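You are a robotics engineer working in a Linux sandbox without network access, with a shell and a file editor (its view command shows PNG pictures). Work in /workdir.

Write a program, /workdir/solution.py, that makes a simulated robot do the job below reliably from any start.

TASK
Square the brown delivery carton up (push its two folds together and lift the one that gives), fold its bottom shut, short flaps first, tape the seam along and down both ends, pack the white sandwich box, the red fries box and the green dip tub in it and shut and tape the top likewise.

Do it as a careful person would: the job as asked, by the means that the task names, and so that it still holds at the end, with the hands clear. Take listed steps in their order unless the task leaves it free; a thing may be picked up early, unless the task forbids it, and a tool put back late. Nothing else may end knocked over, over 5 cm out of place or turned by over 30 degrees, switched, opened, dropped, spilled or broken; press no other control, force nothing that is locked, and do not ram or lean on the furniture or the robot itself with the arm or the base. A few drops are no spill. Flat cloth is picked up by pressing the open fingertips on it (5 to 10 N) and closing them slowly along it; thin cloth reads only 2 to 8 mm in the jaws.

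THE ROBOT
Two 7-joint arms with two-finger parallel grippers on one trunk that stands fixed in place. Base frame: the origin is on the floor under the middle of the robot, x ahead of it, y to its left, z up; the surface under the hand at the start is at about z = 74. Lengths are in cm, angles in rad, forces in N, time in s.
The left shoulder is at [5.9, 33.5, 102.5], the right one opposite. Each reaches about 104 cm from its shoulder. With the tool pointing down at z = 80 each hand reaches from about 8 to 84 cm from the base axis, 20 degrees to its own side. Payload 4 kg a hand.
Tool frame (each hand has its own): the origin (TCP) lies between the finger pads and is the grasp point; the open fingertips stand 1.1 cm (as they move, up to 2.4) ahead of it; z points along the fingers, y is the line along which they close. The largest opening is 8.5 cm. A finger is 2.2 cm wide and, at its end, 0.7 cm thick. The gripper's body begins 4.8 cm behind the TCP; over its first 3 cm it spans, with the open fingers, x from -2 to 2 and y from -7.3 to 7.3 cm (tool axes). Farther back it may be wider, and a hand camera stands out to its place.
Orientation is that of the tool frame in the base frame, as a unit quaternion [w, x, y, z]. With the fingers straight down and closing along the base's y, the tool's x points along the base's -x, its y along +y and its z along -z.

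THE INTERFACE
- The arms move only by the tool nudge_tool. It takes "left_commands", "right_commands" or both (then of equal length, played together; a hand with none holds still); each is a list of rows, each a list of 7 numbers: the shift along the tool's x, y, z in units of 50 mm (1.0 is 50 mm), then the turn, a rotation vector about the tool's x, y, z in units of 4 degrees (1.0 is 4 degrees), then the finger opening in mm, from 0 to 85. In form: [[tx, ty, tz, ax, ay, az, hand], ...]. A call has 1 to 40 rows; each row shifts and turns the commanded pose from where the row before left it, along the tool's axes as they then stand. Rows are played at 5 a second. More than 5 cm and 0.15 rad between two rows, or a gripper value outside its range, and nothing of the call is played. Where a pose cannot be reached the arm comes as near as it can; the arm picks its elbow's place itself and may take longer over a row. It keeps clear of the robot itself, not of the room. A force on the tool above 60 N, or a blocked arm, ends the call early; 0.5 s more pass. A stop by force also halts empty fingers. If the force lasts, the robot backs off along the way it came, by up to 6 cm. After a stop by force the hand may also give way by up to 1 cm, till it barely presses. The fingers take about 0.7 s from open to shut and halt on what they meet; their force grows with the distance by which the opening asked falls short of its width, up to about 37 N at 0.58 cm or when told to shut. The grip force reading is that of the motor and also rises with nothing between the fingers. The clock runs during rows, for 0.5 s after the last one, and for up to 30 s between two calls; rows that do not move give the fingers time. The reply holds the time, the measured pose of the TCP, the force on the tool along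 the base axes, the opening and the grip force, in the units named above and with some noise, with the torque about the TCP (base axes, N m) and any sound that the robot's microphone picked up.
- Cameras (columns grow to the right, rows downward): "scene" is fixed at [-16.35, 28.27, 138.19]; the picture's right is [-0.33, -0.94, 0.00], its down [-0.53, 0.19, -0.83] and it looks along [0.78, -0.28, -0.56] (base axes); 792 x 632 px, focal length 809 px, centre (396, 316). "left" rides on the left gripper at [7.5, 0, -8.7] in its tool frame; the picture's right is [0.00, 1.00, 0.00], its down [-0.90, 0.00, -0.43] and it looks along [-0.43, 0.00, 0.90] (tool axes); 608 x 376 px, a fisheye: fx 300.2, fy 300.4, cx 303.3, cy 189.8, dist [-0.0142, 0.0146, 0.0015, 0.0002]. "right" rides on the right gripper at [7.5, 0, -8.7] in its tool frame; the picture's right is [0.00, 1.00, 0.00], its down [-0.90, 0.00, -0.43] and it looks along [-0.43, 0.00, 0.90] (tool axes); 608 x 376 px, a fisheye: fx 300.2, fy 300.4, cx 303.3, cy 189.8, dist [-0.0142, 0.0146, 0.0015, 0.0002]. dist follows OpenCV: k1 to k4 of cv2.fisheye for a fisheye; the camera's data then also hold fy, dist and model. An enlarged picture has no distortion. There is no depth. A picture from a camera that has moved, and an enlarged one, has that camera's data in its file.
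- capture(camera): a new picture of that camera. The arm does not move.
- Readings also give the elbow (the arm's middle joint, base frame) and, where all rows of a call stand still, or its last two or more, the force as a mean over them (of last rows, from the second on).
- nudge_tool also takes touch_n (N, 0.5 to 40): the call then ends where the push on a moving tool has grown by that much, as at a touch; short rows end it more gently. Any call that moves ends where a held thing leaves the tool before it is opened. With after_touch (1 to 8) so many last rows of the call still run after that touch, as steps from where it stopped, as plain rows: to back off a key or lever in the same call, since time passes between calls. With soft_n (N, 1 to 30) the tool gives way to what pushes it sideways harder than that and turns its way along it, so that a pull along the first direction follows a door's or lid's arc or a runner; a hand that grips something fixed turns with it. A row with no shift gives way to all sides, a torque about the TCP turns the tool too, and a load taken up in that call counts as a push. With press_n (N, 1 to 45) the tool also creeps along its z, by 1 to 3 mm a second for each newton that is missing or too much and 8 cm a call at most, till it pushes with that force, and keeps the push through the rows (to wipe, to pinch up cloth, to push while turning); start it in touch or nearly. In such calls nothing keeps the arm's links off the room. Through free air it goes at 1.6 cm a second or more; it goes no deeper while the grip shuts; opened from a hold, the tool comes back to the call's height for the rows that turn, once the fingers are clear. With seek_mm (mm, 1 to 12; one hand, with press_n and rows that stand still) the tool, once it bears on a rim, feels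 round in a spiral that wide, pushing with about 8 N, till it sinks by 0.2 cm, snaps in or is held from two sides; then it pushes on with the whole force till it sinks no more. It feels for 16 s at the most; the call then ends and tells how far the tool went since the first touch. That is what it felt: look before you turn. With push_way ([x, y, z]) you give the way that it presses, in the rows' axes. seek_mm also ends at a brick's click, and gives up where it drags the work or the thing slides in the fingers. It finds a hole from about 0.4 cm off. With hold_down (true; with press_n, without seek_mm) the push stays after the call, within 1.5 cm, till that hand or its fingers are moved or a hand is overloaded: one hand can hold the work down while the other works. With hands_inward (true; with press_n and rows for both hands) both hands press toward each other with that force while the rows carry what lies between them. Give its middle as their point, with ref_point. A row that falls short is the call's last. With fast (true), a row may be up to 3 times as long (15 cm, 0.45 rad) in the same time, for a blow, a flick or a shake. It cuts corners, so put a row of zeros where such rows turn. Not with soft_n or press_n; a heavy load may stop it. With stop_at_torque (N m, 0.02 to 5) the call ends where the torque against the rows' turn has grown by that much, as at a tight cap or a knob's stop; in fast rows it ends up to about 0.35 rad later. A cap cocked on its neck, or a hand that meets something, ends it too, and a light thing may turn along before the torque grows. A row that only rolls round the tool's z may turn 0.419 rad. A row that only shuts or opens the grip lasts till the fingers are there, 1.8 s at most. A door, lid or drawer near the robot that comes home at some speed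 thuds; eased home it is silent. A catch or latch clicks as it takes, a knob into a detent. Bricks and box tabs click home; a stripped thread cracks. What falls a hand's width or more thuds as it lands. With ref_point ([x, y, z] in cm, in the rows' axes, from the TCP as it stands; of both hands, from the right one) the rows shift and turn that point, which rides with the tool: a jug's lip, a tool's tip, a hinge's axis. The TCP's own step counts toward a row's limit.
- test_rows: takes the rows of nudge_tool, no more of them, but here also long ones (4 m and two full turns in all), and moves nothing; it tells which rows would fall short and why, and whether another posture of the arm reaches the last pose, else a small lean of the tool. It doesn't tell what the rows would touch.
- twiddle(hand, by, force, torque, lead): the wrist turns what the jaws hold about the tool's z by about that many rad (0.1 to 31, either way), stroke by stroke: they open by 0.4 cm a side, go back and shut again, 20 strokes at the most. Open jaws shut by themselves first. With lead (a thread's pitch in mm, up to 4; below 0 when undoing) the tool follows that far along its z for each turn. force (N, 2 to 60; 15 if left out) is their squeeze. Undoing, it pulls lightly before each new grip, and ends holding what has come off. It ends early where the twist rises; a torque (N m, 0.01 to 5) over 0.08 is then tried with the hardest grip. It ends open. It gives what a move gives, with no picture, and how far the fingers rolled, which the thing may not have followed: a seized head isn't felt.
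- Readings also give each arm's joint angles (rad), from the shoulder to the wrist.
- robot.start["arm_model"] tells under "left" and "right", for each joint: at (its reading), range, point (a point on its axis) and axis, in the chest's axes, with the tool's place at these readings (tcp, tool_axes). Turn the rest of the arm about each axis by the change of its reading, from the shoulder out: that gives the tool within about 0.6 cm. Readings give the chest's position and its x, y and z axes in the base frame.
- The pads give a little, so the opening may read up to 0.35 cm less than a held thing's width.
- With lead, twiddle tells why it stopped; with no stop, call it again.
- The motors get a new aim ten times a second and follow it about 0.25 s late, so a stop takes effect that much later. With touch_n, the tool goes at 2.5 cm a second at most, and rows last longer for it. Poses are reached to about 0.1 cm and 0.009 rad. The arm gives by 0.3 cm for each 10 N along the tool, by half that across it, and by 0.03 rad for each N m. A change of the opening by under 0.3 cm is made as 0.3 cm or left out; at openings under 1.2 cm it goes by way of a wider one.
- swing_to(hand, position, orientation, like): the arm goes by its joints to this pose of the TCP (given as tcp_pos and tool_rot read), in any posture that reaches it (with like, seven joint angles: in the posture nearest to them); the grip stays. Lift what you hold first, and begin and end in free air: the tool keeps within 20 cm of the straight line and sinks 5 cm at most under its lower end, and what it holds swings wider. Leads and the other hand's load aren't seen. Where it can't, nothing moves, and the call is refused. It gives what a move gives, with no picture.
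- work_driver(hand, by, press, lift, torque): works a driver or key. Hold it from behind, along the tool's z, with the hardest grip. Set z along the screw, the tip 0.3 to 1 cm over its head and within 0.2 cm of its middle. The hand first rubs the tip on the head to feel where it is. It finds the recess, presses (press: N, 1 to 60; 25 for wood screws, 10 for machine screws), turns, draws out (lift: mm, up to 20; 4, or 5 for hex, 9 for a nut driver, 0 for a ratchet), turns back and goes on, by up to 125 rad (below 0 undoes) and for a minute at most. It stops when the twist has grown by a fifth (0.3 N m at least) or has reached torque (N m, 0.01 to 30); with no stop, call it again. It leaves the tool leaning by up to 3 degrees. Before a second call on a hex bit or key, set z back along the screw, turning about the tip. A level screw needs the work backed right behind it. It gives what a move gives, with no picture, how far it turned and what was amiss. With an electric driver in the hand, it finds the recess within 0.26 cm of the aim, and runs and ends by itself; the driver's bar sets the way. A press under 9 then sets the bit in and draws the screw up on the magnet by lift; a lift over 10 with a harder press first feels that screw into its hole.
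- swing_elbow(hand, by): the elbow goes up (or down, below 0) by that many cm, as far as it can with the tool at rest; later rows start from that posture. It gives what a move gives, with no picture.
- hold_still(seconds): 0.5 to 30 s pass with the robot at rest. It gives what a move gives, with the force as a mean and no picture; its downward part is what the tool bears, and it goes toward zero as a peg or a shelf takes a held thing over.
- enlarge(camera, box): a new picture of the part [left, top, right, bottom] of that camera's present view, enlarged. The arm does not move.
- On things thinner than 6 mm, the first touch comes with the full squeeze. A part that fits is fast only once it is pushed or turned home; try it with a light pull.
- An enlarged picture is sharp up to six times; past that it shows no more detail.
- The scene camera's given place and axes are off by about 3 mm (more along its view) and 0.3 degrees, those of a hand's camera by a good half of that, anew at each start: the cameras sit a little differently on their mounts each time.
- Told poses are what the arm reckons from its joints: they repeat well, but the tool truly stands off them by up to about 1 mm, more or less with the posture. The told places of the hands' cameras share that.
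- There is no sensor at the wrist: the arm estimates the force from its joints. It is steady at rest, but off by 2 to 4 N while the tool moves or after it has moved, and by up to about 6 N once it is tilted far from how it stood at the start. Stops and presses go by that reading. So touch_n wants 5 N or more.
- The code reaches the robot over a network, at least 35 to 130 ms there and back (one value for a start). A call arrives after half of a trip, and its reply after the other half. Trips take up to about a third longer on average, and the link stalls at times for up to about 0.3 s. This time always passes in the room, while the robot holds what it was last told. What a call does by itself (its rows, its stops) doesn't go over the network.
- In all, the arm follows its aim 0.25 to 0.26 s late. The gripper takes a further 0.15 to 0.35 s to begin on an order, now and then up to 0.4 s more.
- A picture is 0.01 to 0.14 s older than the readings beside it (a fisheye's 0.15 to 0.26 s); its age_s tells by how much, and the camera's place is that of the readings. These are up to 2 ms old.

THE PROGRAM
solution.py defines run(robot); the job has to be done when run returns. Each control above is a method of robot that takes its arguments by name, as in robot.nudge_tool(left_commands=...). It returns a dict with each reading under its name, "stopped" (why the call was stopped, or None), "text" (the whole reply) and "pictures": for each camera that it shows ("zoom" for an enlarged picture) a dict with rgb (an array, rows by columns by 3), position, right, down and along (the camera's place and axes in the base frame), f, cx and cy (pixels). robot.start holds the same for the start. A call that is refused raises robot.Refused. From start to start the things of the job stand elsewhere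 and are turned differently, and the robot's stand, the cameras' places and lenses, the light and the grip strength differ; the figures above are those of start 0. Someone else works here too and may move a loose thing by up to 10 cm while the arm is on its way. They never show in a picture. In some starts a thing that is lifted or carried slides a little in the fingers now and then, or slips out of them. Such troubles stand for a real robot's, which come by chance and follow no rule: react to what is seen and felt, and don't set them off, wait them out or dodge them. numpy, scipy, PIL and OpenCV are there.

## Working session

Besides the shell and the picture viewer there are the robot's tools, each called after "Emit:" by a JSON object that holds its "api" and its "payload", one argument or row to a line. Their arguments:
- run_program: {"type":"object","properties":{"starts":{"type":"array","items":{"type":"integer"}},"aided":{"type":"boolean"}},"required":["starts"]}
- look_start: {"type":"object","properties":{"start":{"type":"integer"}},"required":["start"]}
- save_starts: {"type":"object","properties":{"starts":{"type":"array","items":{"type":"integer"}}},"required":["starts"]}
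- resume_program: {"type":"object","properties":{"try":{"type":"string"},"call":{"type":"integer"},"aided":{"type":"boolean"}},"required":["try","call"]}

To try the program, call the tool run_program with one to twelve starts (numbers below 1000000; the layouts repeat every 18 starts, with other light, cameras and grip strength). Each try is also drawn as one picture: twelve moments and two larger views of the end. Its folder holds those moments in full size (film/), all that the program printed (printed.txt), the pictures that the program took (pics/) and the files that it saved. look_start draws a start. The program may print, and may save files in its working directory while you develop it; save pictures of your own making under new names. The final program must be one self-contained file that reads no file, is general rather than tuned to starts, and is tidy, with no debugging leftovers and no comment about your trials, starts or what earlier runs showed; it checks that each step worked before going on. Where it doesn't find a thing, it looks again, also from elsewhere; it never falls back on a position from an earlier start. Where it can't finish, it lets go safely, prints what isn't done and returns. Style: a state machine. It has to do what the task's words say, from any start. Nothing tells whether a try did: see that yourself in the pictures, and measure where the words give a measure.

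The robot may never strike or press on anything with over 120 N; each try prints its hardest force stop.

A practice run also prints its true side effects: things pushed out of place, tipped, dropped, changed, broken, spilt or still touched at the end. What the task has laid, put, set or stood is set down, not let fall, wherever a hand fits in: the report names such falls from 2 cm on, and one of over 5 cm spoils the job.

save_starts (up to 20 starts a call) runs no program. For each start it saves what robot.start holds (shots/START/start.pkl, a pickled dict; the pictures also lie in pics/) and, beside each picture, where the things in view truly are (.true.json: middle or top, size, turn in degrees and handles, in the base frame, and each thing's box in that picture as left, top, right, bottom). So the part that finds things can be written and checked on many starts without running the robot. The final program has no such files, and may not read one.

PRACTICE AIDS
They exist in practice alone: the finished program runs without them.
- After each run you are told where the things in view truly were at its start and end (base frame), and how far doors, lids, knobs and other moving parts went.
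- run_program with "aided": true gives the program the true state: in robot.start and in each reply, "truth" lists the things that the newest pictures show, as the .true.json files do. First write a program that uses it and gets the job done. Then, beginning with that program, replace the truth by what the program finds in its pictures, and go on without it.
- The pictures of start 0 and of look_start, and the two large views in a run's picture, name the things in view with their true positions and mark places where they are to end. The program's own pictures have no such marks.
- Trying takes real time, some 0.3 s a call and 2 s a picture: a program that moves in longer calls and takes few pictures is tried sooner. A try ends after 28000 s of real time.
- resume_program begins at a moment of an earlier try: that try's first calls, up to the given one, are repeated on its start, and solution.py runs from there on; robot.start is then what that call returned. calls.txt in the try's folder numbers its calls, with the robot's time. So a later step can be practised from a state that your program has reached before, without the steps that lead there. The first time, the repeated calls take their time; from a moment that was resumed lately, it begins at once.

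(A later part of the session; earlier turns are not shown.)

```bash
cd /workdir && cat src/40_poses.py
```

```text
# ---------------------------------------------------------------- tool poses, in the carton's axes

def fingertips(axes, point, corner):
    """Shut fingers with one corner or edge of their end at the point."""
    return Pose(point - axes @ vec(1.1 * corner[0], 0.7 * corner[1], 2.3), axes, 0)


def pushing(axes, point, push):
    """Shut fingers with the part of their end that leads a push at the point."""
    return fingertips(axes, point, np.clip(8 * push @ axes, -1, 1))


def at_fold(side, x, z, lean, tilt=25):
    """A fingertip's corner against the left (-1) or right (1) end of the carton as it is squared."""
    return fingertips(rot(X, tilt) @ rot(Y, side * lean) @ aimed(-Z, Y), vec(x, 0, z), (-1, -side))


def fold_posture(flat):
    """Lean and tilt with which the right hand reaches the flat's right fold."""
    postures = [(10, 25), (10, 35), (10, 45), (6, 45), (2, 45), (-3, 45), (-3, 52)]
    return next((p for p in postures if stretch('right', flat @ at_fold(1, 31, 4, *p)) < REACH - 1), postures[-1])


def at_folds(angle, lean, tilt, gap=0.0):
    """Left and right fingertip at the folds of the lying carton, whose walls stand at an angle of up to 90."""
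    c, s = cos_sin(angle)
    push = np.interp(angle, [FLAT, 15, 30, 50, 90], [0.6, 1.2, 0.9, 0.3, 0])
    return (at_fold(-1, -11.8 - gap, np.interp(angle, [FLAT, 40, 90], [0.42, 0.45, 0.9]), np.interp(angle, [FLAT, 15, 40, 90], [12, 14, 16, 32])),
            at_fold(1, 12 + 17 * c - push + 1.3 * gap, 0.32 + 17 * s, np.interp(angle, [15, 90], [lean, 16]), tilt))


def at_walls(angle, tilt, up):
    """The same for angles from 90 on: the left one is low on its wall, the right one so far up on its own."""
    c, s = cos_sin(angle)
    return (at_fold(-1, -12 + 4 * c - 0.4 * s, 0.4 + 4 * s + 0.4 * c, np.interp(angle, [90, 135], [45, 70])),
            at_fold(1, 12 + up * c + 0.4 * s, 0.4 + up * s - 0.4 * c, 16, tilt))


def least_tilt(box, pose, reach=REACH - 3):
    """The least tilt toward the robot with which the right arm reaches a pose."""
    return next((tilt for tilt in range(25, 60, 5) if stretch('right', box @ pose(tilt)) < reach), 60)


def wall_tilt(box):
    return least_tilt(box, lambda tilt: at_walls(90, tilt, 17)[1].moved(X), REACH)


def leaning(box):
    """The right fingertip's way down beside the lying carton and on with its wall, as far as that leans."""
    way = [at_walls(angle, wall_tilt(box), 15.8)[1] for angle in range(90, 131, 10)]
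    return [way[0].moved(vec(1.5, 0, 3)), way[0].moved(1.5 * X), *way]


def turner(middle, roll, gap):
    """Both left fingertips on the left wall, the hand rolled toward the robot about the carton's length."""
    c, s = cos_sin(55)
    inward = rot(X, roll) @ -Z
    axes = aimed(c * X + s * inward, -X)
    return Pose(middle - (HALF_LENGTH + gap) * X - axes @ vec(-1.1, 0, 1.87), axes, 60)


def pivot(middle, tilt, gap):
    """One right fingertip's corner on the right wall, for the carton to turn about."""
    axes = rot(X, tilt) @ rot(Y, 28) @ aimed(-Z, X) @ rot(Z, 12)
    return pushing(axes, middle + (HALF_LENGTH + gap) * X, -X)


def overreach(box):
    """How far the lying carton has to go to the left for the right hand to take it."""
    return next((back for back in range(12) if stretch('right', box @ pivot(vec(-back, 0, 12), 60, 4)) < REACH), 12)


def at_short_flap(side, deck, angle):
    """Shut fingers behind a short flap that is folded in by the angle."""
    c, s = cos_sin(angle)
    along, push = vec(-side * s, 0, c), vec(-side * c, 0, -s)
    lean, tilt = np.interp(angle, [0, 60, 130], [12, 18, 12]), np.interp(angle, [0, 90], [28, 17])
    axes = rot(X, tilt) @ rot(Y, side * lean) @ aimed(-Z, X)
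    return pushing(axes, vec(side * 12.15, 1.2, deck - 0.6) + 6.3 * along - 0.2 * push, push)


def on_short_flaps(deck, height):
    """Open fingers with a tip over each short flap, beside the far wall."""
    axes = rot(X, 12) @ aimed(-Z, Y)
    return Pose(vec(0, 5.7, deck + height) - 1.1 * axes[:, 2], axes, 85)


def at_long_flap(side, deck, angle, grip, back=0.0):
    """Fingers astride the left end of the near (-1) or far (1) long flap, folded in by the angle."""
    c, s = cos_sin(angle)
    along = vec(0, -side * s, c)
    place = vec(-11.8 - back, side * 8.7, deck - 0.2) + 6.6 * along
    return Pose(place, aimed(X - 0.27 * along, along), grip)


def on_long_flaps(deck, height, grip=80):
    """Open fingers with a tip over each long flap."""
    axes = rot(Y, -40) @ aimed(-Z, X)
    return Pose(vec(-5.5, 0, deck + height) - axes @ vec(-1.1, 0, 1.3), axes, grip)


def beside_seam(deck, height):
    """Shut fingers on the far flap, out of the tape gun's way."""
    axes = rot(Z, -32) @ rot(Y, -47) @ aimed(-Z, X)
    return pushing(axes, vec(-6.5, 6.2, deck + height), -Z)


def holding(deck):
    """The left hand's way while the tape is laid, in short."""
    return [on_long_flaps(deck, 12), on_long_flaps(deck, 0), beside_seam(deck, 0)]


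def watching(hand, deck):
    """A camera on the carton from beyond the hand's end of it."""
    if hand == 'left':
        return Pose(vec(-23, -2, deck + 7), aimed(vec(1, 0.1, -0.4), Z), 85)
    return Pose(vec(18, -5, deck + 12), rot(X, 25) @ rot(Y, 20) @ aimed(-Z, X), 85)


def overlooking(hand, point):
    """In the base's axes: a camera high over the point."""
    return within_reach(hand, Pose(vec(point[0] - 6, point[1], TABLE + 36), rot(Y, -30) @ aimed(-Z, X), 85))


def parked(hand):
    """In the base's axes: a hand out of the other's way."""
    return Pose(vec(42, -48 * SIDE[hand], TABLE + 36), rot(Y, -15) @ aimed(-Z, X))


def taping(x, z, lean):
    """The gun over the seam with its roller at the place, the handle leaning leftward by the angle."""
    axes = rot(Y, -lean) @ np.column_stack([-Z, X, -Y])
    return Pose(vec(x, 0, z) - axes @ ROLLER, axes)


def gun_grip(skew=0.0):
    """The tool on the handle, in the gun's axes."""
    return Pose(GUN_GRIP, rot(Z, skew) @ aimed(X - Z, -X))


def upending(lying, upright, room):
    """The tool's way from the lying gun to the upright one: a low half roll, made where there is room for it."""
    balls = placed(thing_balls(GUN), gun_grip().inverse())

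    def low(pose):
        height = (pose @ gun_grip().inverse()).point([ROLLER, 0 * X])[:, 2].min() - TABLE
        return within_reach('right', pose.moved((7 - height) * Z), LADEN)

    def way(detour):
        half = Pose((lying.p + upright.p) / 2 + detour, upright.R @ rot(Z, 90))
        return [low(a.toward(b, share)) for a, b in ((lying, half), (half, upright)) for share in (0.25, 0.5, 0.75, 1)][:-1]

    def cost(detour):
        swept = np.vstack([placed(balls, pose) for pose in way(detour)])
        return np.sum(excess(2.5 + swept[:, 3] - room(swept[:, :3])) ** 2) + 0.1 * detour @ detour

    return [lying, *way(min((vec(x, y, 0) for x, y in product(range(-12, 13, 3), repeat=2)), key=cost)), upright]


def gun_skew(gun):
    """The least skew of the fingers on the handle with which the right arm reaches it."""
    return min(range(-39, 40, 3), key=lambda skew: abs(skew) + 20 * excess(stretch('right', gun @ gun_grip(skew)) - REACH - 1))


def gun_rest(home):
    """The place nearest to the gun's own at which the right arm can lay it down."""
    def cost(place):
        distance, angle = place.gap(home)
        return distance ** 2 + (angle / 6) ** 2 + 30 * excess(stretch('right', place @ gun_grip()) - REACH - 0.5)

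    middle = vec(-3.65, -0.9, 0)
    return min((home @ Pose(middle + vec(x, y, 0) - rot(Z, turn) @ middle, rot(Z, turn))
                for x, y, turn in product(range(-4, 5), range(-4, 5), range(-24, 25, 3)) if x * x + y * y <= 16), key=cost)


def face_up(gun):
    return gun.R[2, 2] > 0.5


def on_edge(gun):
    return abs(gun.R[2, 2]) < 0.5


def spun(gun, angle):
    return gun._replace(R=rot(Z, angle) @ gun.R)


def overturning(gun):
    """The tool's way from the handle's end of a gun on its face: up about the nose, half round, and down again."""
    end = Pose.on_table(*gun.point(GUN_END)[:2], gun.yaw)
    axes = rot(Y, -35) @ aimed(-Z, X)
    arc = [end @ Pose(vec(27 - 27 * c, 0, 2.4 + 27 * s), axes) for c, s in map(cos_sin, range(0, 67, 11))]
    top = within_reach('right', arc[-1])
    drawn = top.p - arc[-1].p
    up = [pose.moved(share * drawn) for pose, share in zip(arc, np.linspace(0, 1, len(arc)))]
    down = [pose.moved(drawn + share * (0.7 * Z - 3 * end.R[:, 0])) for pose, share in zip(arc[::-1], np.linspace(0, 1, len(arc)))]
    return up + [top @ Pose(0 * X, rot(Z, 90))], [pose @ Pose(0 * X, rot(Z, 180)) for pose in down]


def poke(point, bias=0 * X):
    """Shut right fingers with their tip at the point, leaning toward the shoulder as far as the arm's reach needs."""
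    outward = unit(unit((point - SHOULDER['right']) * vec(1, 1, 0)) + bias)
    tools = [fingertips(aimed(s * outward - c * Z, outward), point, (0, 0)) for c, s in map(cos_sin, range(10, 51, 5))]
    return next((tool for tool in tools if stretch('right', tool) < REACH - 3), tools[-1])


def toppling(gun):
    """The fingertip's way that tips a gun that stands on edge onto its back."""
    face = gun.R[:, 2]
    return [poke(gun.p + 3.5 * Z + gap * face, -0.5 * face) for gap in (6.5, 3, 0, -3.5)]


def turning(gun, turn):
    """The fingertip's way that pushes the lying gun round, as far out on the handle as the arm reaches."""
    side = np.sign(turn)
    for lever in (15, 12, 9):
        places = [spun(gun, angle) for angle in np.linspace(-side * 300 / lever, turn, 10)]
        way = [poke(place.point(vec(-lever, GUN_END[1], 0)) + 2.3 * side * np.cross(Z, place.R[:, 0]) - 0.4 * Z) for place in places]
        if max(stretch('right', tool) for tool in way) < REACH:
            break
    return way


def hindrance(hand, tools, width, room, spare=0):
    """How far poses of a hand lie out of its reach, or it and its forearm in other things."""
    reach = np.array([stretch(hand, tool) for tool in tools])
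    balls = np.vstack([part for tool in tools for part in (placed(hand_balls(width), tool), forearm_balls(hand, tool))])
    return excess(spare + np.max([*(reach - REACH - 2), *(FOLDED - reach), *(balls[:, 3] - room(balls[:, :3]))]))


def gun_turn(gun, room):
    """The least turn of the lying gun after which the right hand can take it, or None if the hand can give it none."""
    def taking(place, spare):
        return hindrance('right', [place @ gun_grip(gun_skew(place))] if face_up(gun) else sum(overturning(place), []), 5.5, room, spare)

    def pushing_round(turn):
        swept = np.vstack([placed(thing_balls(GUN), spun(gun, angle)) for angle in np.linspace(turn / 8, turn, 8)])
        return excess(np.max(swept[:, 3] - 1 - room(swept[:, :3]))) or hindrance('right', turning(gun, turn), 0, room, 1)

    if not taking(gun, 0):
        return 0
    turns = (side * angle for angle in range(15, 241, 15) for side in (-1, 1))
    return next((turn for turn in turns if not taking(spun(gun, turn), 4) and not pushing_round(turn)), None)


def sliding(hand, top, shift, room):
    """A fingertip's way down onto a thing's top and on by a shift, as upright as reach and room allow; or None."""
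    bearing = heading(top - SHOULDER[hand])
    for pitch, aside in sorted(product(range(10, 61, 10), range(-90, 91, 30)), key=lambda lean: lean[0] + 0.3 * abs(lean[1])):
        tip = pushing(rot(Z, bearing + aside) @ rot(Y, -pitch) @ aimed(-Z, X), top - unit(shift), -Z)
        way = [tip.moved(5 * Z), tip, tip.moved(shift / 2), tip.moved(shift)]
        if not hindrance(hand, way, 0, room, 0.5):
            return way
    return None


@lru_cache(None)
def food_grip(name, pitch, roll=0.0, skew=0.0, along=0.0):
    """The tool on a piece of food, in its axes: origin under its middle, x along its length."""
    return Pose(vec(along, 0, SIZE[name][2] - 0.8), rot(Z, skew) @ rot(X, roll) @ rot(Y, -pitch) @ aimed(-Z, X))


def over(tool, height):
    """The tool raised in the plane between its fingers."""
    return tool.moved(height * unit(Z - tool.R[2, 1] * tool.R[:, 1]))


def key_poses(turns):
    """The poses that stretch the arms most while the carton stands with one of its ends up."""
    deck, middle = MIDDLE[turns] + 5.3, vec(0, 0, MIDDLE[turns])
    poses = [('left', turner(middle, -30, 3)), ('left', at_short_flap(-1, deck, 130)),
             ('left', at_long_flap(1, deck, 0, 0)), ('left', at_long_flap(-1, deck, 0, 0, 7)),
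             ('left', on_long_flaps(deck, 8)), ('left', beside_seam(deck, 3)),
             ('right', pivot(middle, 35, 3)), ('right', at_short_flap(1, deck, -20)),
             ('right', on_short_flaps(deck, 8))]
    poses += [('right', taping(x, deck + z, lean) @ gun_grip()) for x, z, lean in ((16, -2, -32), (-14, -6, 58))]
    if turns == UPRIGHT:
        poses.append(('right', Pose(vec(4, -1, deck + 10), rot(X, 8) @ aimed(-Z, Y))))
    return poses


class Bench:
    """The free part of the table, and the choice of places on it."""

    SPOTS = [vec(-23.5, y, 0) for y in (-3, 1, 5, 9)]   # beside the carton, for handing food on

    def __init__(self, flat, edge, gun, food):
        self.flat, self.edge, self.gun = flat, edge, gun
        points = np.array([place.p for place in food.values()])
        row = np.linalg.svd(points[:, :2] - points[:, :2].mean(0))[2][0]
        self.board = Pose.on_table(*points[:, :2].mean(0), heading(row))

    def room(self, points):
        """Clearance from the table's edge, from the board, from the leaflet and from the hand on the gun."""
        return np.minimum.reduce([self.edge.local(points)[..., 1], self.off_board(points), 18.5 - self.flat.local(points)[..., 1],
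                                  outside(self.gun.local(points) - GUN_GRIP, 25, 14)])

    def off_board(self, points):
        return outside(self.board.local(points), 14.3, 9.3)

    def leaflet(self, points):
        """Distance of points from the space behind the flat, where the leaflet leans."""
        x, y, z = self.flat.local(points).T
        behind = np.minimum(y - 18.5, self.edge.local(points)[:, 1] - 40)
        return np.maximum.reduce([0.55 * z - 0.83 * behind, z - 27, np.abs(x - 9) - 24])

    def squaring_shift(self, flat, food):
        """How far the flat has to go to the right for the left hand to keep off the board and the food."""
        things = [(self.board, (28.6, 18.6, BOARD)), *((place, SIZE[name]) for name, place in food.items())]
        balls = placed(hand_balls(0), at_walls(135, 0, 0)[0])
        for shift in range(17):
            points = [(place.local(flat.point(balls[:, :3] + shift * X)), size) for place, size in things]
            gaps = [np.hypot(excess(outside(p, length / 2, width / 2)), excess(p[:, 2] - height)) for p, (length, width, height) in points]
            if np.all(gaps > balls[:, 3] - 0.8):
                break
        return shift

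    def work_place(self, turns, food, with_spot=False):
        """Where the carton stands best for both arms."""
        x, y, yaw = (a.ravel() for a in np.meshgrid(np.arange(40., 80), np.arange(-40., 15), np.arange(-110., -20, 3)))
        c, s = cos_sin(yaw)

        def at(p):
            return np.stack([x + c * p[0] - s * p[1], y + s * p[0] + c * p[1], np.full_like(x, TABLE + p[2])], -1)

        def tightest(middle, half_x, half_y):
            ring = [middle + vec(i * half_x, j * half_y, 0) for i, j in product((-1, 0, 1), repeat=2) if i or j]
            return np.min([self.room(at(point)) for point in ring], 0)

        cost = 0.002 * (yaw + 65) ** 2 + 3 * excess(3.5 - tightest(0 * X, HALF_LENGTH, HALF_WIDTH)) ** 2
        for hand, pose in key_poses(turns):
            own, other = (np.linalg.norm(at(pose.wrist) - SHOULDER[h], axis=1)
                          for h in (HANDS if hand == 'left' else HANDS[::-1]))
            cost += 0.1 * excess(own - 62) ** 2 + 2 * excess(own - 68) ** 2
            cost += 0.3 * excess(34 - own) ** 2 + 0.3 * excess(28 - other) ** 2
        deck = MIDDLE[turns] + 5.3
        left, right = (at(pose.wrist) - SHOULDER['left'] for pose in (beside_seam(deck, 0), taping(-14, deck - 5, 58) @ gun_grip()))
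        cost += 0.15 * excess(12 - np.cross(right, left)[:, 2] / np.hypot(*left.T[:2])) ** 2
        for place in food.values():
            dx, dy = place.p[0] - x, place.p[1] - y
            distance = outside(np.stack([c * dx + s * dy, c * dy - s * dx], -1), HALF_LENGTH, HALF_WIDTH)
            cost += excess(14 - distance) ** 2
        if with_spot:
            cost += 2 * excess(2.5 - np.max([tightest(spot, 2.8, 6.8) for spot in self.SPOTS], 0)) ** 2
        best = cost.argmin()
        return Pose.on_table(x[best], y[best], yaw[best])

    def spot(self, box):
        """The freest place beside the carton for a piece of food, its length across the carton."""
        ring = np.array([vec(2.8 * i, 6.8 * j, 0) for i, j in product((-1, 0, 1), repeat=2)])
        best = max(self.SPOTS, key=lambda spot: min(self.room(box.point(spot + ring)).min(), 4) - 0.02 * abs(spot[1]))
        return box @ Pose(best, rot(Z, 90))


def crowded(flat, food):
    """Whether food stands where the left hand's knuckle goes as the flat is squared."""
    knuckle = flat.point(vec(-19.5, -2.5, 0))
    return any(outside(place.local(knuckle), SIZE[name][0] / 2, SIZE[name][1] / 2) < 2 for name, place in food.items())


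def berths(name, held, packed):
    """In the carton's axes: where a piece of food is lowered and let go, beside the others or else on top."""
    axes = rot(Z, 0 if name == TUB else 90)
    knuckles = (Pose(0 * X, axes) @ held).point([vec(0, y, z) for y in (-7.1, 7.1) for z in (-4, -9)])[:, 0]

    def berth(x, y=0.0):
        return Pose(vec(np.clip(x, -11.5 - knuckles.min(), 11.5 - knuckles.max()), y, FLOOR), axes)

    for lowered, final in STOWAGE[name]:
        under = [place for other, place in packed.items()
                 if abs(place.p[0] - berth(lowered).p[0]) < np.abs(place.R[0]) @ SIZE[other] / 2 + 3.0]
        if not under:
            return berth(lowered), berth(final)
    return [berth(under[0].p[0], np.clip(under[0].p[1], -1, 1))] * 2


def awkwardness(hand, tool, box):
    """What a tool pose costs in reach, in roll of the wrist and in nearness to the carton."""
    body = np.array([vec(9.8, 0, -8.4), vec(-5.4, 0, -10), vec(0, 7.4, -5), vec(0, -7.4, -5), vec(-4.5, 0, -18)])
    reach = stretch(hand, tool.moved(2 * Z))
    spin = abs(wrap(tool.yaw - heading(tool.wrist - SHOULDER[hand])))
    beyond = excess(reach - REACH - 2 * (hand == 'left')) + excess(FOLDED - reach) + excess(spin - 145)
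    if beyond:
        return 1000 + beyond
    crowding = excess(2.5 - outside(box.local(tool.point(body)), HALF_LENGTH, HALF_WIDTH).min())
    return 0.03 * spin + 8 * crowding + excess(reach - 66) ** 2 / 2 + excess(36 - reach)


FINGERS = np.vstack([np.linspace(vec(x, side * a, b), vec(x, side * c, d), 5) for x, side in product((-1.3, 1.3), (-1, 1))
                     for a, b, c, d in ((4.6, 1.3, 4.9, -2), (4.9, -2, 7.3, -3.6), (7.4, -4.2, 7.5, -8.5))])


def jostling(tool, food):
    """How deep the backs of the open fingers would reach into pieces of food."""
    depths = [0.0]
    for name, place in food.items():
        (length, width, height), points = SIZE[name], place.local(tool.point(FINGERS))
        depths.append(np.minimum(-outside(points, length / 2, width / 2), height - points[:, 2]).max() + 0.3)
    return max(depths)


def choose_grip(hand, name, food, box, room, packing=False):
    """The most upright grip that is free, as the food's place (turned to suit) and the tool on it; or None.

    For packing there are only those grips with which the hand fits into the carton."""
    if name == TUB:
        grips = [(pitch, 0, 0, 0) for pitch in ([36] if packing else [15, 25, 36, 45, 55])]
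    elif packing:
        grips = [(pitch, roll, 0, min(0.18 * pitch - 2.2, 0)) for pitch, roll in product(range(0, 16, 5), range(-8, 9, 4))]
    else:
        grips = product(range(0, 51, 10), range(-24, 25, 3), (0, -8, 8), (0, -2.5, -4.5))
    options, others = [], {other: place for other, place in food.items() if other != name}
    stands = [food[name] @ Pose(0 * X, rot(Z, turn)) for turn in range(0, 360, 15 if name == TUB else 180)]
    for turned, (pitch, roll, skew, along) in product(stands, grips):
        grip = food_grip(name, pitch, roll, skew, along)
        cost = 0.3 * abs(pitch - 5) + abs(roll) + 0.6 * abs(skew) + abs(along) + awkwardness(hand, turned @ grip, box)
        if cost < 1000 and (depth := jostling(turned @ grip, others)) < 0.2:
            options.append((cost + 100 * depth, turned, grip))
    return next(((turned, grip) for _, turned, grip in sorted(options, key=lambda option: option[0])
                 if not hindrance(hand, [turned @ grip, over(turned @ grip, 8)], 7.8, room)), None)
```

```bash
cd /workdir && sed -n 1,350p src/50_job.py
```

```text
# --------------------------------------------------------------------------------------------- job

class Roller:
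    """The tape gun's roller on one face of the carton. A spot is its x, the gun's lean and its height over the top."""

    def __init__(self, job, spot, push):
        self.job, self.spot, self.push = job, spot, push
        self.unloaded = job.arms.force('right')
        self.land()

    def load(self):
        return (self.unloaded - self.job.arms.force('right')) @ self.job.box.R @ self.push

    def overloaded(self):
        return self.load() > 14 or self.job.arms.width('right') > HANDLE + 0.12

    def land(self):
        """Go on toward the card till tape is heard to come off, or the roller bears on it."""
        for _ in range(14):
            self.job.lead(step=0.5, hold=2, right=self.job.roller(self.spot))
            if self.load() > 8 or self.overloaded():
                return
            self.spot = self.spot + 0.25 * self.push
            if 'rip' in self.job.arms.heard:
                return
        raise Trouble('the roller does not meet the carton')

    def roll(self, *strokes):
        """Roll on by strokes, pressing just so hard that tape comes off in each."""
        for stroke in strokes:
            self.job.lead(step=0.6, hold=2, right=self.job.roller(self.spot, self.spot + stroke))
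            self.spot = self.spot + stroke
            if self.overloaded():
                self.spot = self.spot - 0.2 * self.push
            elif 'rip' not in self.job.arms.heard:
                self.spot = self.spot + 0.25 * self.push
                self.land()

    def lift(self, *offsets, to):
        """Leave the face and go round the corner."""
        self.job.lead(step=0.7, turn=5, hold=2, right=self.job.roller(*(self.spot + offset for offset in offsets), to))


class Job:
    """The state machine. Each state does one step, checks it and returns the next state."""

    ATTEMPTS, STEPS = 5, 100     # at the most: of one step, and in all
    COURSE = [(23, -10, -TAIL), (13, -32, -TAIL), (11, 8, 1), (-12, 28, 1), (-13, 58, -TAIL)]     # of the roller, in short

    def __init__(self, robot):
        self.robot = robot
        self.arms = Arms(robot, self.clearance)
        self.eyes = Eyes(robot, self.arms)
        self.box, self.shape = None, Shape(LYING, shear=FLAT)
        self.bench = self.work = self.gun = self.gun_home = None
        self.food, self.packed = {}, {}     # places outside the carton and in it
        self.rolled, self.taped = False, set()
        self.setbacks = Counter()

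    def run(self, state):
        for step in count():
            if not state:
                return
            if step == self.STEPS:
                state = self.give_up
            try:
                state = state()
            except (Trouble, self.robot.Refused) as trouble:
                print(f'{state.__name__}: {trouble}')
                state = self.recover(state, trouble)

    def recover(self, state, trouble):
        """Get clear of everything; then try the step again, or give up."""
        step = state.__name__, self.shape.turns, len(self.food)
        self.setbacks[step] += 1
        if isinstance(trouble, Slip) and trouble.thing == GUN:
            self.gun = Pose.on_table(*trouble.place.p[:2], self.gun.yaw, GUN_HEIGHT)
        elif isinstance(trouble, Slip):
            self.food[trouble.thing] = Pose.on_table(*trouble.place.p[:2], trouble.place.yaw)
        try:
            self.back_off()
        except (Trouble, self.robot.Refused) as more:
            print(f'back_off: {more}')
        if state == self.give_up:
            return None
        if self.setbacks[step] >= self.ATTEMPTS:
            return self.give_up
        if state in (self.fetch_gun, self.tape, self.return_gun, self.push_gun, self.slide_gun, self.overturn_gun):
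            return self.return_gun if self.arms.carrying['right'] else self.locate_gun
        if state in (self.check_square, self.draw_in, self.turn) and self.shape.turns == LYING:
            return self.square if state == self.check_square else self.check_square
        if state == self.inspect:
            return self.inspect if self.rolled else self.fetch_gun
        if state in (self.pack, self.put_in, self.pass_on, self.slide_food):
            return self.pack if any(self.arms.carrying.values()) else self.locate_food
        return state

    # ------------------------------------------------------------------------------------- helpers

    @property
    def deck(self):
        return MIDDLE[self.shape.turns] + 5.3

    def room(self, points):
        """How far points are from the carton and from the leaflet."""
        corners = np.vstack(carton_model(self.shape)['brown'])
        beyond = np.abs(self.box.local(points) - (corners.max(0) + corners.min(0)) / 2) - np.ptp(corners, axis=0) / 2
        carton = np.linalg.norm(excess(beyond), axis=1) + np.minimum(beyond.max(1), 0)
        return np.minimum(carton, self.bench.leaflet(points))

    def clearance(self, points):
        """The same, and from what lies low on the table or hangs high over it."""
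        height = points[:, 2] - TABLE
        return np.minimum.reduce([self.room(points) if self.bench else height - 27, height - 5, 78 - height])

    def lead(self, **order):
        """Arms.move with the ways given in the carton's axes."""
        for hand in set(HANDS) & set(order):
            order[hand] = [self.box @ pose for pose in listed(order[hand])]
        return self.arms.move(**order)

    def rise(self, *hands, height):
        """Lift hands that are lower to that height over the table."""
        aims = {hand: self.arms.aim[hand] for hand in hands if self.arms.aim[hand].p[2] < TABLE + height}
        if aims:
            self.arms.move(**{hand: [within_reach(hand, aim.moved(share * (TABLE + height - aim.p[2]) * Z), REACH - 1)
                                     for share in (0.5, 1)] for hand, aim in aims.items()})

    def back_off(self):
        arms = self.arms
        arms.settle(*HANDS)
        if self.gun_upright():
            self.rise('right', height=self.deck + 23)
            self.lead(right=self.roller((20, 0, 5)))
        for hand in HANDS:
            if not arms.carrying[hand] and arms.aim[hand].p[2] < TABLE + self.deck + 13:
                arms.set_fingers(hand, min(85, 10 * arms.width(hand) + 10))
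                arms.shift(step=1, **{hand: -2.5 * arms.aim[hand].R[:, 2] + Z})
        self.rise(*(hand for hand in HANDS if arms.carrying[hand] != GUN), height=self.deck + 14)

    def close_in(self, name, place, find, ways, near=2.0):
        """Go to the start of the ways that suit a thing's place and look, till it is seen in that place."""
        for attempt in range(6):
            hovering = {hand: [within_reach(hand, way[0], REACH), *way[1:]] for hand, way in ways(place).items()}
            self.arms.travel(**hovering)
            seen = find(place)
            if seen and place.gap(seen)[0] < near and place.gap(seen)[1] < 4 * near:
                return seen
            place = seen or self.look_around(name, place, find, list(hovering))
            if name == CARTON:
                self.box = place
        raise Trouble(f'the {name} does not stay in one place')

    def look_around(self, name, place, find, hands):
        """Look for a thing again from higher up and from other sides."""
        for offset in (vec(-8, 0, 0), vec(-4, 9, 0), vec(-4, -9, 0), vec(18, 6, 0), vec(14, -18, 0)):
            self.arms.travel(**{hand: overlooking(hand, place.p + offset - 16 * SIDE[hand] * (len(hands) - 1) * Y) for hand in hands})
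            seen = find(place)
            if seen:
                return seen
        raise Trouble(f'the {name} is not to be seen')

    def slide(self, name, place, hands, handy):
        """Slide a thing by a fingertip on its top, the shortest free way to a place that is handy."""
        balls, top = placed(thing_balls(name), place), place.p + (SIZE[name][2] if name in SIZE else GUN_HEIGHT) * Z

        def gap(shift):
            points = balls[:, :3] + shift
            gaps = [self.room(points), self.bench.edge.local(points)[:, 1], np.abs(self.bench.off_board(points)),
                    *(outside(other.local(points), SIZE[n][0] / 2, SIZE[n][1] / 2) for n, other in self.food.items() if n != name)]
            if name != GUN:
                gaps.append(outside(self.gun.local(points) + 4 * X, 15, 7))
            return np.min(gaps - balls[:, 3])

        for length, angle in product((3, 6, 10, 15, 21), range(0, 360, 20)):
            shift = length * rot(Z, angle) @ X
            if min(gap(share * shift) for share in np.linspace(0.1, 1, 7)) > min(gap(0 * X), 0) - 0.2:
                ways = {hand: way for hand in hands if (way := sliding(hand, top, shift, self.room))}
                if ways and handy(place.moved(0.75 * shift)):
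                    break
        else:
            raise Trouble(f'the {name} lies where no hand gets at it')
        arms, hand = self.arms, min(ways, key=lambda hand: ways[hand][0].R[2, 2])
        self.stand_by(hand)
        arms.travel(**{hand: ways[hand]})
        if not arms.move(step=0.3, touch=6, **{hand: ways[hand][1].moved(-2 * Z)}):
            raise Trouble(f'the fingertip misses the {name}')
        pressed = arms.aim[hand].moved(-(0.35 if name == GUN else 0.15) * Z)
        arms.move(step=0.6, hold=1, **{hand: [pressed, pressed.moved(shift), pressed.moved(shift + 3 * Z)]})
        self.rise(hand, height=18)
        return place.moved(shift)

    def stand_by(self, hand):
        """Take the other hand out of this one's way."""
        if hand == 'right':
            self.arms.travel(left=parked('left'))
        else:
            self.arms.travel(right=within_reach('right', self.box @ watching('right', self.deck)))

    def find_carton(self, near=2.0, **ways):
        """Go to the start of ways given in the carton's axes and see where it stands."""
        self.box = self.close_in(CARTON, self.box, lambda guess: self.eyes.carton(guess, self.shape),
                                 lambda box: {hand: [box @ pose for pose in listed(way)] for hand, way in ways.items()}, near)

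    def watch(self):
        """Turn both hands' cameras on the carton."""
        self.arms.travel(**{hand: within_reach(hand, self.box @ watching(hand, self.deck)) for hand in HANDS})

    def looks_like(self, *shapes):
        """Take on the likeliest of the shapes and tell if it is the first."""
        self.shape, self.box = self.eyes.likeliest(self.box, shapes)
        return self.shape == shapes[0]

    # ------------------------------------------------------------------------- finding and squaring

    def survey(self):
        found = self.eyes.survey()
        for places in ([(55, 22), (72, -40)], [(62, 10), (60, -52)], [(45, 34), (62, -18)], None):
            missing = [name for name in (CARTON, GUN, *SIZE) if name not in found]
            if not missing:
                break
            if places is None:
                raise Trouble('not found: ' + ', '.join(missing))
            self.arms.travel(**{hand: overlooking(hand, place) for hand, place in zip(HANDS, places)})
            found = {**found, **self.eyes.survey()}
        self.box, self.gun = found.pop(CARTON), found.pop(GUN)
        self.food = {name: found[name] for name in SIZE}
        self.bench = Bench(self.box, self.eyes.table_edge(self.box), self.gun, self.food)
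        return self.square

    def make_room(self):
        """Slide the flat to the right, for the left hand to fit in between it and the food."""
        tip = at_fold(-1, -10, 2.5, 12)
        self.find_carton(left=[tip.moved(8 * Z), tip])
        before = self.box
        self.lead(step=1.5, left=tip)
        self.lead(step=0.2, touch=7, left=tip.moved(-2.4 * Z))
        self.arms.shift(step=0.5, left=3.5 * before.R[:, 0])
        self.find_carton(near=5, left=tip.moved(vec(2, 0, 8)))
        if before.local(self.box.p)[0] < 1:
            raise Trouble('the flat does not slide')
        return self.square

    def square(self):
        """Push the folds together, lift the right one, and work the creases till the walls stay square."""
        arms = self.arms
        self.looks_like(*(Shape(LYING, shear) for shear in (FLAT, 15, 30, 45, 60, 75, 90)))
        start = self.shape.shear
        if crowded(self.box, self.food):
            return self.make_room

        def slid(flat, angle):
            """The carton's place at an angle of its walls: it slides away from the food as they rise."""
            return flat.moved(np.interp(angle, [max(start, 25), 120], [0, self.bench.squaring_shift(flat, self.food)]) * flat.R[:, 0])

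        def hands(flat, angles, gap=0.0, height=0.0):
            (lean, low), high = fold_posture(flat), wall_tilt(slid(flat, 135))
            ways = {'left': [], 'right': []}
            for angle in angles:
                tips = (at_folds(angle, lean, np.interp(angle, [30, 90], [low, high]), gap) if angle <= 90 else
                        at_walls(angle, high, np.interp(angle, [90, 105, 135], [17, 16.6, 15.8])))
                for hand, tip in zip(HANDS, tips):
                    ways[hand].append(slid(flat, angle) @ tip.moved(height * Z))
            return ways

        def ahead(flat):
            hovers, ways = hands(flat, [start], 1.5, 10), hands(flat, [start, 90, 135])
            return {hand: hovers[hand] + ways[hand] for hand in HANDS}

        flat = self.box = self.close_in(CARTON, self.box, lambda guess: self.eyes.carton(guess, self.shape), ahead)
        arms.move(step=2, **hands(flat, [start], 1.5, 2.5))
        arms.move(step=1.2, hold=1, **hands(flat, [start], 1.5))
        arms.move(step=0.3, **hands(flat, [start]))
        for angles in ((15, 20), (25, 30), (35, 40), (45, 50), range(55, 91, 5), (91, 95, 100, 105), (110, 115, 120), (125, 130, 135)):
            if angles[-1] > start:
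                arms.move(step=0.7, **hands(flat, [angle for angle in angles if angle > start]))
                self.box = slid(flat, angles[-1])
                if arms.squeeze(flat) > 32:
                    raise Trouble('the folds do not give')
        self.shape = Shape(LYING)
        arms.wait(10)
        self.lead(step=1, right=leaning(slid(flat, 135))[::-1])
        return self.check_square

    def check_square(self):
        self.watch()
        if not self.looks_like(*(Shape(LYING, shear) for shear in (90, 60, 30, FLAT))):
            raise Trouble('the carton does not stay square')
        self.work = self.bench.work_place(BOTTOM_UP, self.food)
        return self.draw_in if overreach(self.box) else self.turn

    def draw_in(self):
        """Lean the carton to the end of its hinges and push it to the left, into the right hand's reach."""
        way, goal = leaning(self.box), self.box.moved(-(overreach(self.box) + 3.5) * self.box.R[:, 0])
        self.arms.travel(left=within_reach('left', goal @ watching('left', self.deck)), right=[self.box @ pose for pose in way])
        self.lead(step=1, right=way)
        self.box = goal
        self.lead(step=0.8, right=way[::-1])
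        return self.check_square

    # ------------------------------------------------------------------------------------- turning

    def turn(self):
        """Give the carton a quarter turn away from the robot, on its way to the work place."""
        before, after = self.shape, Shape(self.shape.turns + 1)
        self.carry(self.box.toward(self.work, 0.5) if before.turns == BOTTOM_UP else self.work, 90)
        if before.turns == LYING:
            self.looks_like(after, before)
        else:
            self.looks_like(after)
            self.shape = max(after, before, key=lambda shape: self.eyes.tails(self.box, shape.turns))
        if self.shape != after:
            raise Trouble('the carton has not turned')
        return {BOTTOM_UP: self.fold_short, ON_ITS_SIDE: self.turn, UPRIGHT: self.pack}[self.shape.turns]

    def carry(self, goal, angle):
        """Take the carton between both hands and set it down at the goal, turned by 0 or 90 degrees."""
        turns = self.shape.turns
        heights = MIDDLE[turns], MIDDLE[turns + angle // 90]
        offset = {ON_ITS_SIDE: -2 * Y, UPRIGHT: 2 * Z}.get(turns, 0 * Z)

        def hands(box, *stages):
            """Both ways through stages of share of the way, lift and gap."""
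            tilts = [least_tilt(place, lambda tilt: pivot((height + 4) * Z, tilt, 3)) for place, height in zip((box, goal), heights)]
            ways = {'left': [], 'right': []}
            for share, lift, gap in stages:
                c, s = cos_sin(share * angle)
                middle = (heights[0] * c + heights[1] * s + lift) * Z + rot(X, -share * angle) @ offset
                place = box.toward(goal, share)
                ways['left'].append(place @ turner(middle, 15 + angle * (0.5 - share), gap))
                ways['right'].append(place @ pivot(middle, tilts[0] + share * (tilts[1] - tilts[0]), gap))
            return ways

        def go(*stages, **order):
            self.arms.move(**hands(self.box, *stages), **order)

        aloft = [(share, 1.2 if angle else 2, -0.5) for share in np.linspace(0, 1, 13)]
        self.box = self.close_in(CARTON, self.box, lambda guess: self.eyes.carton(guess, self.shape),
                                 lambda box: hands(box, (0, 4, 5), *aloft[::3], (1, 4, 5)))
        go((0, 0, 2), step=2)
        go((0, 0, -0.5), step=0.4, hold=3)
        if self.arms.spread(self.box) < 0.2:
            go((0, 0, 4), step=1)
            raise Trouble('the hands do not feel the carton')
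        go(*aloft, step=1, turn=4)
        go((1, 0.1, -0.5), step=0.3, hold=2)
        go((1, 0.1, 1), step=0.4)
        go((1, 0.1, 4), (1, 4, 5), step=2, hold=1)
        self.box = goal
```

```bash
cd /workdir && sed -n 351,700p src/50_job.py
```

```text
    def put_right(self):
        """Carry the carton back to the work place if it has left it. Tells whether it had."""
        distance, angle = self.box.gap(self.work)
        if distance > 4 or angle > 12:
            self.carry(self.work, 0)
            return True
        return False

    # ------------------------------------------------------------------------------------- folding

    def fold_short(self):
        """Press both short flaps in past level, so that they stay nearly flat."""
        deck, deepest = self.deck, 130 if self.shape.turns == BOTTOM_UP else 120

        def flaps(angles, shift=0 * X):
            return {hand: [at_short_flap(SIDE[hand], deck, angle).moved(shift * vec(SIDE[hand], 1, 1)) for angle in angles]
                    for hand in HANDS}

        hovers = flaps([-20], vec(2, 0, 5))
        self.find_carton(**{hand: hovers[hand] + way for hand, way in flaps([0, 60, deepest]).items()})
        if self.put_right():
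            return self.fold_short
        self.lead(step=2, **flaps([-20]))
        self.lead(step=1, **flaps(range(-10, deepest + 1, 10)))
        self.arms.wait(10)
        self.lead(step=1.2, **flaps(range(deepest - 10, 49, -10)))
        self.lead(step=2, **{hand: way + hovers[hand] for hand, way in flaps([20], 2 * Z).items()})
        self.watch()
        if not self.looks_like(self.shape._replace(short=77), self.shape._replace(short=20)):
            raise Trouble('the short flaps do not stay down')
        return self.fold_long

    def fold_long(self):
        """Crease the next long flap over the short ones, which the right hand holds down for the first."""
        arms, deck = self.arms, self.deck
        side, name = (-1, 'near') if self.shape.near < 30 else (1, 'far')
        rest = getattr(self.shape, name)

        def flap(angles, grip=0, back=0.0):
            return [at_long_flap(side, deck, angle, grip, back) for angle in angles]

        holder = [on_short_flaps(deck, height) for height in (12, 3, -1.5)] if side < 0 else watching('right', deck)
        self.find_carton(left=flap([rest], 40, 7) + flap([rest, 75]), right=holder)
        if self.put_right():
            return self.fold_long
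        self.lead(step=2, left=flap([rest], 40, 7) + flap([rest], 40))
        arms.set_fingers('left', 0)
        if not 0.1 < arms.width('left') < 0.9:
            raise Trouble(f'the fingers missed the {name} flap')
        if side < 0:
            self.lead(step=1.5, hold=2, right=holder)
        self.lead(left=flap(range(rest + 5, 46, 5)))
        if side < 0:
            self.lead(step=2, right=[holder[0], holder[0].moved(12 * X)])
        self.lead(left=flap(range(50, 76, 5)))
        arms.wait(8)
        self.lead(left=flap(range(70, 39, -5)))
        arms.set_fingers('left', 30)
        self.lead(hold=1, left=flap([40], 40, 7))
        if not self.looks_like(self.shape._replace(**{name: 38}), self.shape._replace(**{name: 5})):
            raise Trouble(f'the {name} flap has sprung back')
        return self.fold_long if self.shape.far < 30 else self.fetch_gun

    # -------------------------------------------------------------------------------------- taping

    def fetch_gun(self):
        arms = self.arms

        def way(gun):
            skew = gun_skew(gun)
            grip = (gun @ gun_grip(skew)).opened(55 + 0.4 * abs(skew))
            upright = [self.box @ taping(x, self.deck + z, lean) @ gun_grip() for x, lean, z in self.COURSE]
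            lifted = within_reach('right', grip.moved(3 * Z), LADEN)
            return {'right': [grip.moved(7 * Z), grip] + upending(lifted, upright[0], self.room) + upright}

        if not self.rolled:
            arms.travel(left=[self.box @ pose for pose in holding(self.deck)])
        self.gun = self.close_in(GUN, self.gun, self.eyes.gun, way)
        self.gun_home = self.gun_home or self.gun
        self.take_handle(way(self.gun)['right'][1])
        arms.carrying['right'], arms.held['right'] = GUN, gun_grip()
        arms.move(step=0.7, right=[within_reach('right', arms.aim['right'].moved(lift * Z), LADEN) for lift in (1, 3)])
        return self.return_gun if self.rolled else self.tape

    def lower(self, hand, tool, name):
        """Bring a hand down beside or round a thing, feeling for anything in its way."""
        if self.arms.move(step=0.5, hold=1, touch=7, **{hand: [over(tool, 5), tool]}):
            raise Trouble(f'the fingers do not get down beside the {name}')

    def take_handle(self, tool):
        self.lower('right', tool, GUN)
        self.arms.set_fingers('right', 0)
        if abs(self.arms.width('right') - HANDLE) > 0.25:
            self.arms.set_fingers('right', 70)
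            raise Trouble('the fingers missed the handle')

    def locate_gun(self):
        """See how the gun lies. One that has fallen may have to be tipped over, slid, turned round or turned over."""
        self.gun = self.look_around(GUN, self.gun, self.eyes.fallen_gun, ['right'])
        if on_edge(self.gun) or (turn := gun_turn(self.gun, self.room)):
            return self.push_gun
        return self.slide_gun if turn is None else self.fetch_gun if face_up(self.gun) else self.overturn_gun

    def slide_gun(self):
        self.gun = self.slide(GUN, self.gun, ['right'], lambda place: gun_turn(place, self.room) is not None)
        return self.locate_gun

    def push_gun(self):
        """Tip the gun onto its back, or push its handle round toward the hand."""
        way = toppling(self.gun) if on_edge(self.gun) else turning(self.gun, np.clip(gun_turn(self.gun, self.room), -90, 90))
        self.arms.travel(right=[within_reach('right', way[0].moved(9 * Z), REACH), *way])
        self.lower('right', way[0], GUN)
        self.arms.move(step=0.5, hold=2, touch=15, right=way)
        self.rise('right', height=18)
        return self.locate_gun

    def overturn_gun(self):
        """Stand the gun on its nose by a grip that lets it swivel, roll it half round and lay it on its back."""
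        def way(gun):
            up, down = overturning(gun)
            return {'right': [up[0].moved(9 * Z).opened(55), *up, *down]}

        arms = self.arms
        self.gun = self.close_in(GUN, self.gun, self.eyes.overturned_gun, way)
        up, down = overturning(self.gun)
        self.take_handle(up[0])
        arms.set_fingers('right', 10 * HANDLE - 3)
        arms.move(step=1, turn=6, right=up + down[:1])
        arms.move(step=0.5, hold=1, touch=15, right=down)
        self.release('right')
        self.rise('right', height=14)
        return self.locate_gun

    def gun_upright(self):
        return self.arms.carrying['right'] == GUN and (self.arms.aim['right'] @ self.arms.held['right'].inverse()).R[2, 2] < 0.5

    def roller(self, *spots):
        """The tool's poses for spots of the gun's roller: its x, the gun's lean, its height over the carton's top."""
        return [taping(x, self.deck + z, lean) @ self.arms.held['right'] for x, lean, z in spots]

    def tape(self):
        """Hold the long flaps shut and roll the tape up the right end, along the seam and down the left end."""
        arms, deck = self.arms, self.deck
        arms.move(right=upending(arms.aim['right'], self.box @ self.roller(self.COURSE[0])[0], self.room))
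        self.find_carton(left=holding(deck))
        self.lead(step=2, left=[on_long_flaps(deck, 12), on_long_flaps(deck, 7)])
        self.lead(step=1, left=on_long_flaps(deck, 0))
        self.lead(step=0.4, hold=3, left=on_long_flaps(deck, -2.2))

        self.lead(step=1.5, hold=2, right=self.roller((19, -32, -TAIL), (15.5, -32, -TAIL)))
        roller = Roller(self, vec(14.5, -32, -TAIL), -X)
        roller.roll(*[(0, 0, TAIL / 2 - 0.1)] * 2)
        roller.lift((1.5, 7, 0.4), (1.5, 22, 2.8), to=(11.4, 8, 2.6))
        roller = Roller(self, vec(11.4, 8, 2), -Z)
        roller.roll(*[(-2.8, 0, 0)] * 3)
        self.lead(step=0.7, left=on_long_flaps(deck, 2, 85))
        self.lead(left=[on_long_flaps(deck, 3, 0).moved(-3 * X), beside_seam(deck, 3)])
        self.lead(step=0.5, hold=3, left=[beside_seam(deck, 0), beside_seam(deck, -1.5)])
        roller.roll(*[(-3, 4, 0)] * 5)
        roller.lift((-0.4, 2, 1.3), (-3, 12, 1.1), to=(-15.2, 58, -1))
        roller = Roller(self, vec(-14.5, 58, -1), X)
        roller.roll(*[(0, 0, 0.5 - TAIL / 2)] * 2)
        self.cut_tape(roller.spot)

        self.shape, self.rolled = Shape(self.shape.turns, short=90, near=90, far=90), True
        self.lead(step=1, left=beside_seam(deck, 4))
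        self.lead(left=beside_seam(deck, 8).moved(-10 * X))
        return self.return_gun

    def cut_tape(self, spot):
        """Lean the blade onto the tape, then take the gun back over the carton."""
        for lean in (49, 45, 41, 37, 33):
            self.lead(turn=2, hold=2, right=self.roller((spot[0], lean, spot[2])))
            if self.arms.heard.endswith('snap'):
                break
        self.lead(step=0.7, right=self.roller((-16.5, lean, spot[2])))
        self.lead(right=self.roller((-17, 24, 4), (20, 0, 5)))

    def return_gun(self):
        arms = self.arms
        self.gun = gun_rest(self.gun_home)
        if self.gun_upright():
            lifted = within_reach('right', (self.gun @ gun_grip()).moved(4 * Z), LADEN)
            arms.move(right=upending(lifted, self.box @ self.roller(self.COURSE[0])[0], self.room)[::-1])
        self.set_down('right', self.gun, 4)
        if not self.eyes.gun(self.gun):
            raise Trouble('the tape gun is not lying in its place')
        return self.inspect

    def inspect(self):
        """See that the flaps are shut and that the tape runs along the seam and down both ends."""
        self.watch()
        turns = self.shape.turns
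        shut = self.looks_like(Shape(turns, short=90, near=90, far=90), Shape(turns, short=77, near=38, far=38))
        self.rolled = False
        if not shut or not self.eyes.taped(self.box, self.deck):
            raise Trouble('the tape does not cover the seam and both ends')
        self.taped.add(turns)
        if turns == UPRIGHT:
            return self.finish
        far = not all(self.grip('right', name, {name: place}, packing=True) for name, place in self.food.items())
        self.work = self.bench.work_place(UPRIGHT, self.food, far)
        return self.turn

    # ------------------------------------------------------------------------------------- packing

    def grip(self, hand, name, food, packing=False):
        return choose_grip(hand, name, food, self.box, self.room, packing)

    def pack(self):
        """Choose how to go on with the next piece of food: it may first have to be passed on, or slid to where it can be."""
        name = next(iter(self.food))
        self.put_back()
        self.put_right()
        if self.grip('right', name, self.food, packing=True):
            return self.put_in
        return self.pass_on if any(self.grip(hand, name, self.food) for hand in HANDS) else self.slide_food

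    def put_in(self):
        arms, name = self.arms, next(iter(self.food))
        self.pick('right', name, 22, lambda held: self.box @ berths(name, held, self.packed)[0], packing=True)
        lowered, final = (berth @ arms.held['right'] for berth in berths(name, arms.held['right'], self.packed))
        self.find_carton(right=[lowered.moved(21 * Z), lowered])
        self.lead(step=1.5, right=[lowered.moved(21 * Z), lowered.moved(7 * Z)])
        if not self.lead(step=0.5, touch=8, right=lowered.moved(0.5 * Z)):
            self.lead(step=0.4, hold=2, right=[final.moved(0.5 * Z), final])
        place = arms.pose('right') @ arms.held['right'].inverse()
        if place.p[2] - TABLE + SIZE[name][2] > self.deck - 0.5:
            raise Trouble(f'the {name} does not go in')
        self.release('right')
        self.food[name] = Pose.on_table(*place.p[:2], place.yaw, place.p[2] - TABLE)
        arms.move(step=2, hold=1, right=arms.aim['right'].moved((TABLE + 22 - place.p[2]) * Z))
        return self.locate_food

    def locate_food(self):
        """See whether the piece of food that was held last lies in the carton, or where else."""
        name = next(iter(self.food))
        guess, find = self.food[name], lambda place: self.eyes.food(name, place)
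        hand = min(HANDS, key=lambda hand: self.arms.pose(hand).gap(guess)[0])
        seen = self.food[name] = find(guess) or self.look_around(name, guess, find, [hand])
        if outside(self.box.local(seen.p), HALF_LENGTH, HALF_WIDTH) < -1.5:
            self.packed[name] = self.box.inverse() @ self.food.pop(name)
        elif self.bench.off_board(seen.p) < 0:
            self.food[name] = Pose.on_table(*seen.p[:2], seen.yaw, BOARD)
        return self.pack if self.food else self.fold_short

    def pass_on(self):
        """Take a piece of food by any grip and set it down beside the carton."""
        name = next(iter(self.food))
        hand = 'left' if self.grip('left', name, self.food) else 'right'
        lift = 8 if self.box.local(self.food[name].p)[0] < -HALF_LENGTH else 22

        def spot(held):
            turns = range(0, 360, 15 if name == TUB else 180)
            return min((self.bench.spot(self.box) @ Pose(0 * X, rot(Z, turn)) for turn in turns),
                       key=lambda place: awkwardness(hand, place @ held, self.box))

        self.pick(hand, name, lift, spot)
        place = spot(self.arms.held[hand])
        self.set_down(hand, place, lift - 1)
        self.food[name] = place
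        return self.pack

    def slide_food(self):
        name = next(iter(self.food))
        self.food[name] = self.slide(name, self.food[name], HANDS,
                                     lambda place: any(self.grip(hand, name, {**self.food, name: place}) for hand in HANDS))
        return self.locate_food

    def pick(self, hand, name, lift, goal, packing=False):
        """Take a piece of food and lift it, in a posture that suits the place to which a grip takes it."""
        arms = self.arms

        def grip(place):
            self.food[name] = place
            choice = self.grip(hand, name, self.food, packing)
            if not choice:
                raise Trouble(f'the {hand} hand has no grip on the {name} where it lies')
            return choice

        def way(place):
            turned, held = grip(place)
            aloft = [within_reach(hand, (end @ held).moved(lift * Z)) for end in (turned, goal(held))]
            return {hand: [over(turned @ held, 8).opened(78), turned @ held, *aloft, goal(held) @ held]}

        self.stand_by(hand)
        place = self.close_in(name, self.food[name], lambda guess: self.eyes.food(name, guess), way)
        self.food.update({other: self.eyes.food(other, guess) or guess for other, guess in self.food.items() if other != name})
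        self.food[name], held = grip(place)
        tool = self.food[name] @ held
        arms.travel(**{hand: [over(tool, 5), *way(self.food[name])[hand][1:]]})
        self.lower(hand, tool, name)
        if not arms.grasp(hand, SIZE[name][1], 5):
            arms.set_fingers(hand, 78)
            raise Trouble(f'the fingers missed the {name}')
        arms.carrying[hand], arms.held[hand] = name, held
        arms.shift(step=0.7, **{hand: 2 * Z})
        self.rise(hand, height=tool.p[2] - TABLE + lift)

    def set_down(self, hand, place, height=7):
        """Put what a hand carries at the place and lift the hand off it."""
        arms = self.arms
        tool, reach = place @ arms.held[hand], LADEN if arms.carrying[hand] == GUN else REACH
        arms.travel(**{hand: [within_reach(hand, tool.moved(height * Z), reach), tool]})
        arms.move(step=1.2, **{hand: within_reach(hand, tool.moved(3 * Z), reach)})
        arms.move(step=0.5, hold=2, touch=12, **{hand: [tool.moved(0.8 * Z), tool.moved(0.4 * Z), tool]})
        self.release(hand)
        tool = arms.aim[hand]
        arms.move(step=1.5, hold=1, **{hand: [over(tool, 3), within_reach(hand, over(tool, 7), REACH)]})

    def put_back(self):
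        """Set down what the hands hold where it came from."""
        for hand, thing in self.arms.carrying.items():
            if thing:
                self.set_down(hand, gun_rest(self.gun_home) if thing == GUN else self.food[thing])

    def release(self, hand):
        self.arms.carrying[hand] = None
        self.arms.set_fingers(hand, max(50, 10 * self.arms.width(hand) + 8))

    # -------------------------------------------------------------------------------------- ending

    def finish(self):
        self.arms.travel(**{hand: parked(hand) for hand in HANDS})
        print('The carton is packed and taped.')

    def give_up(self):
        """Set down what the hands hold and tell what is left to do."""
        steps = {'squaring the carton': self.work, 'taping its bottom': BOTTOM_UP in self.taped,
                 'packing it': self.bench and not self.food, 'taping its top': UPRIGHT in self.taped}
        print('Not done: ' + (', '.join(step for step, done in steps.items() if not done) or 'tidying up'))
        self.put_back()


def run(robot):
    job = Job(robot)
    job.run(job.survey)
```

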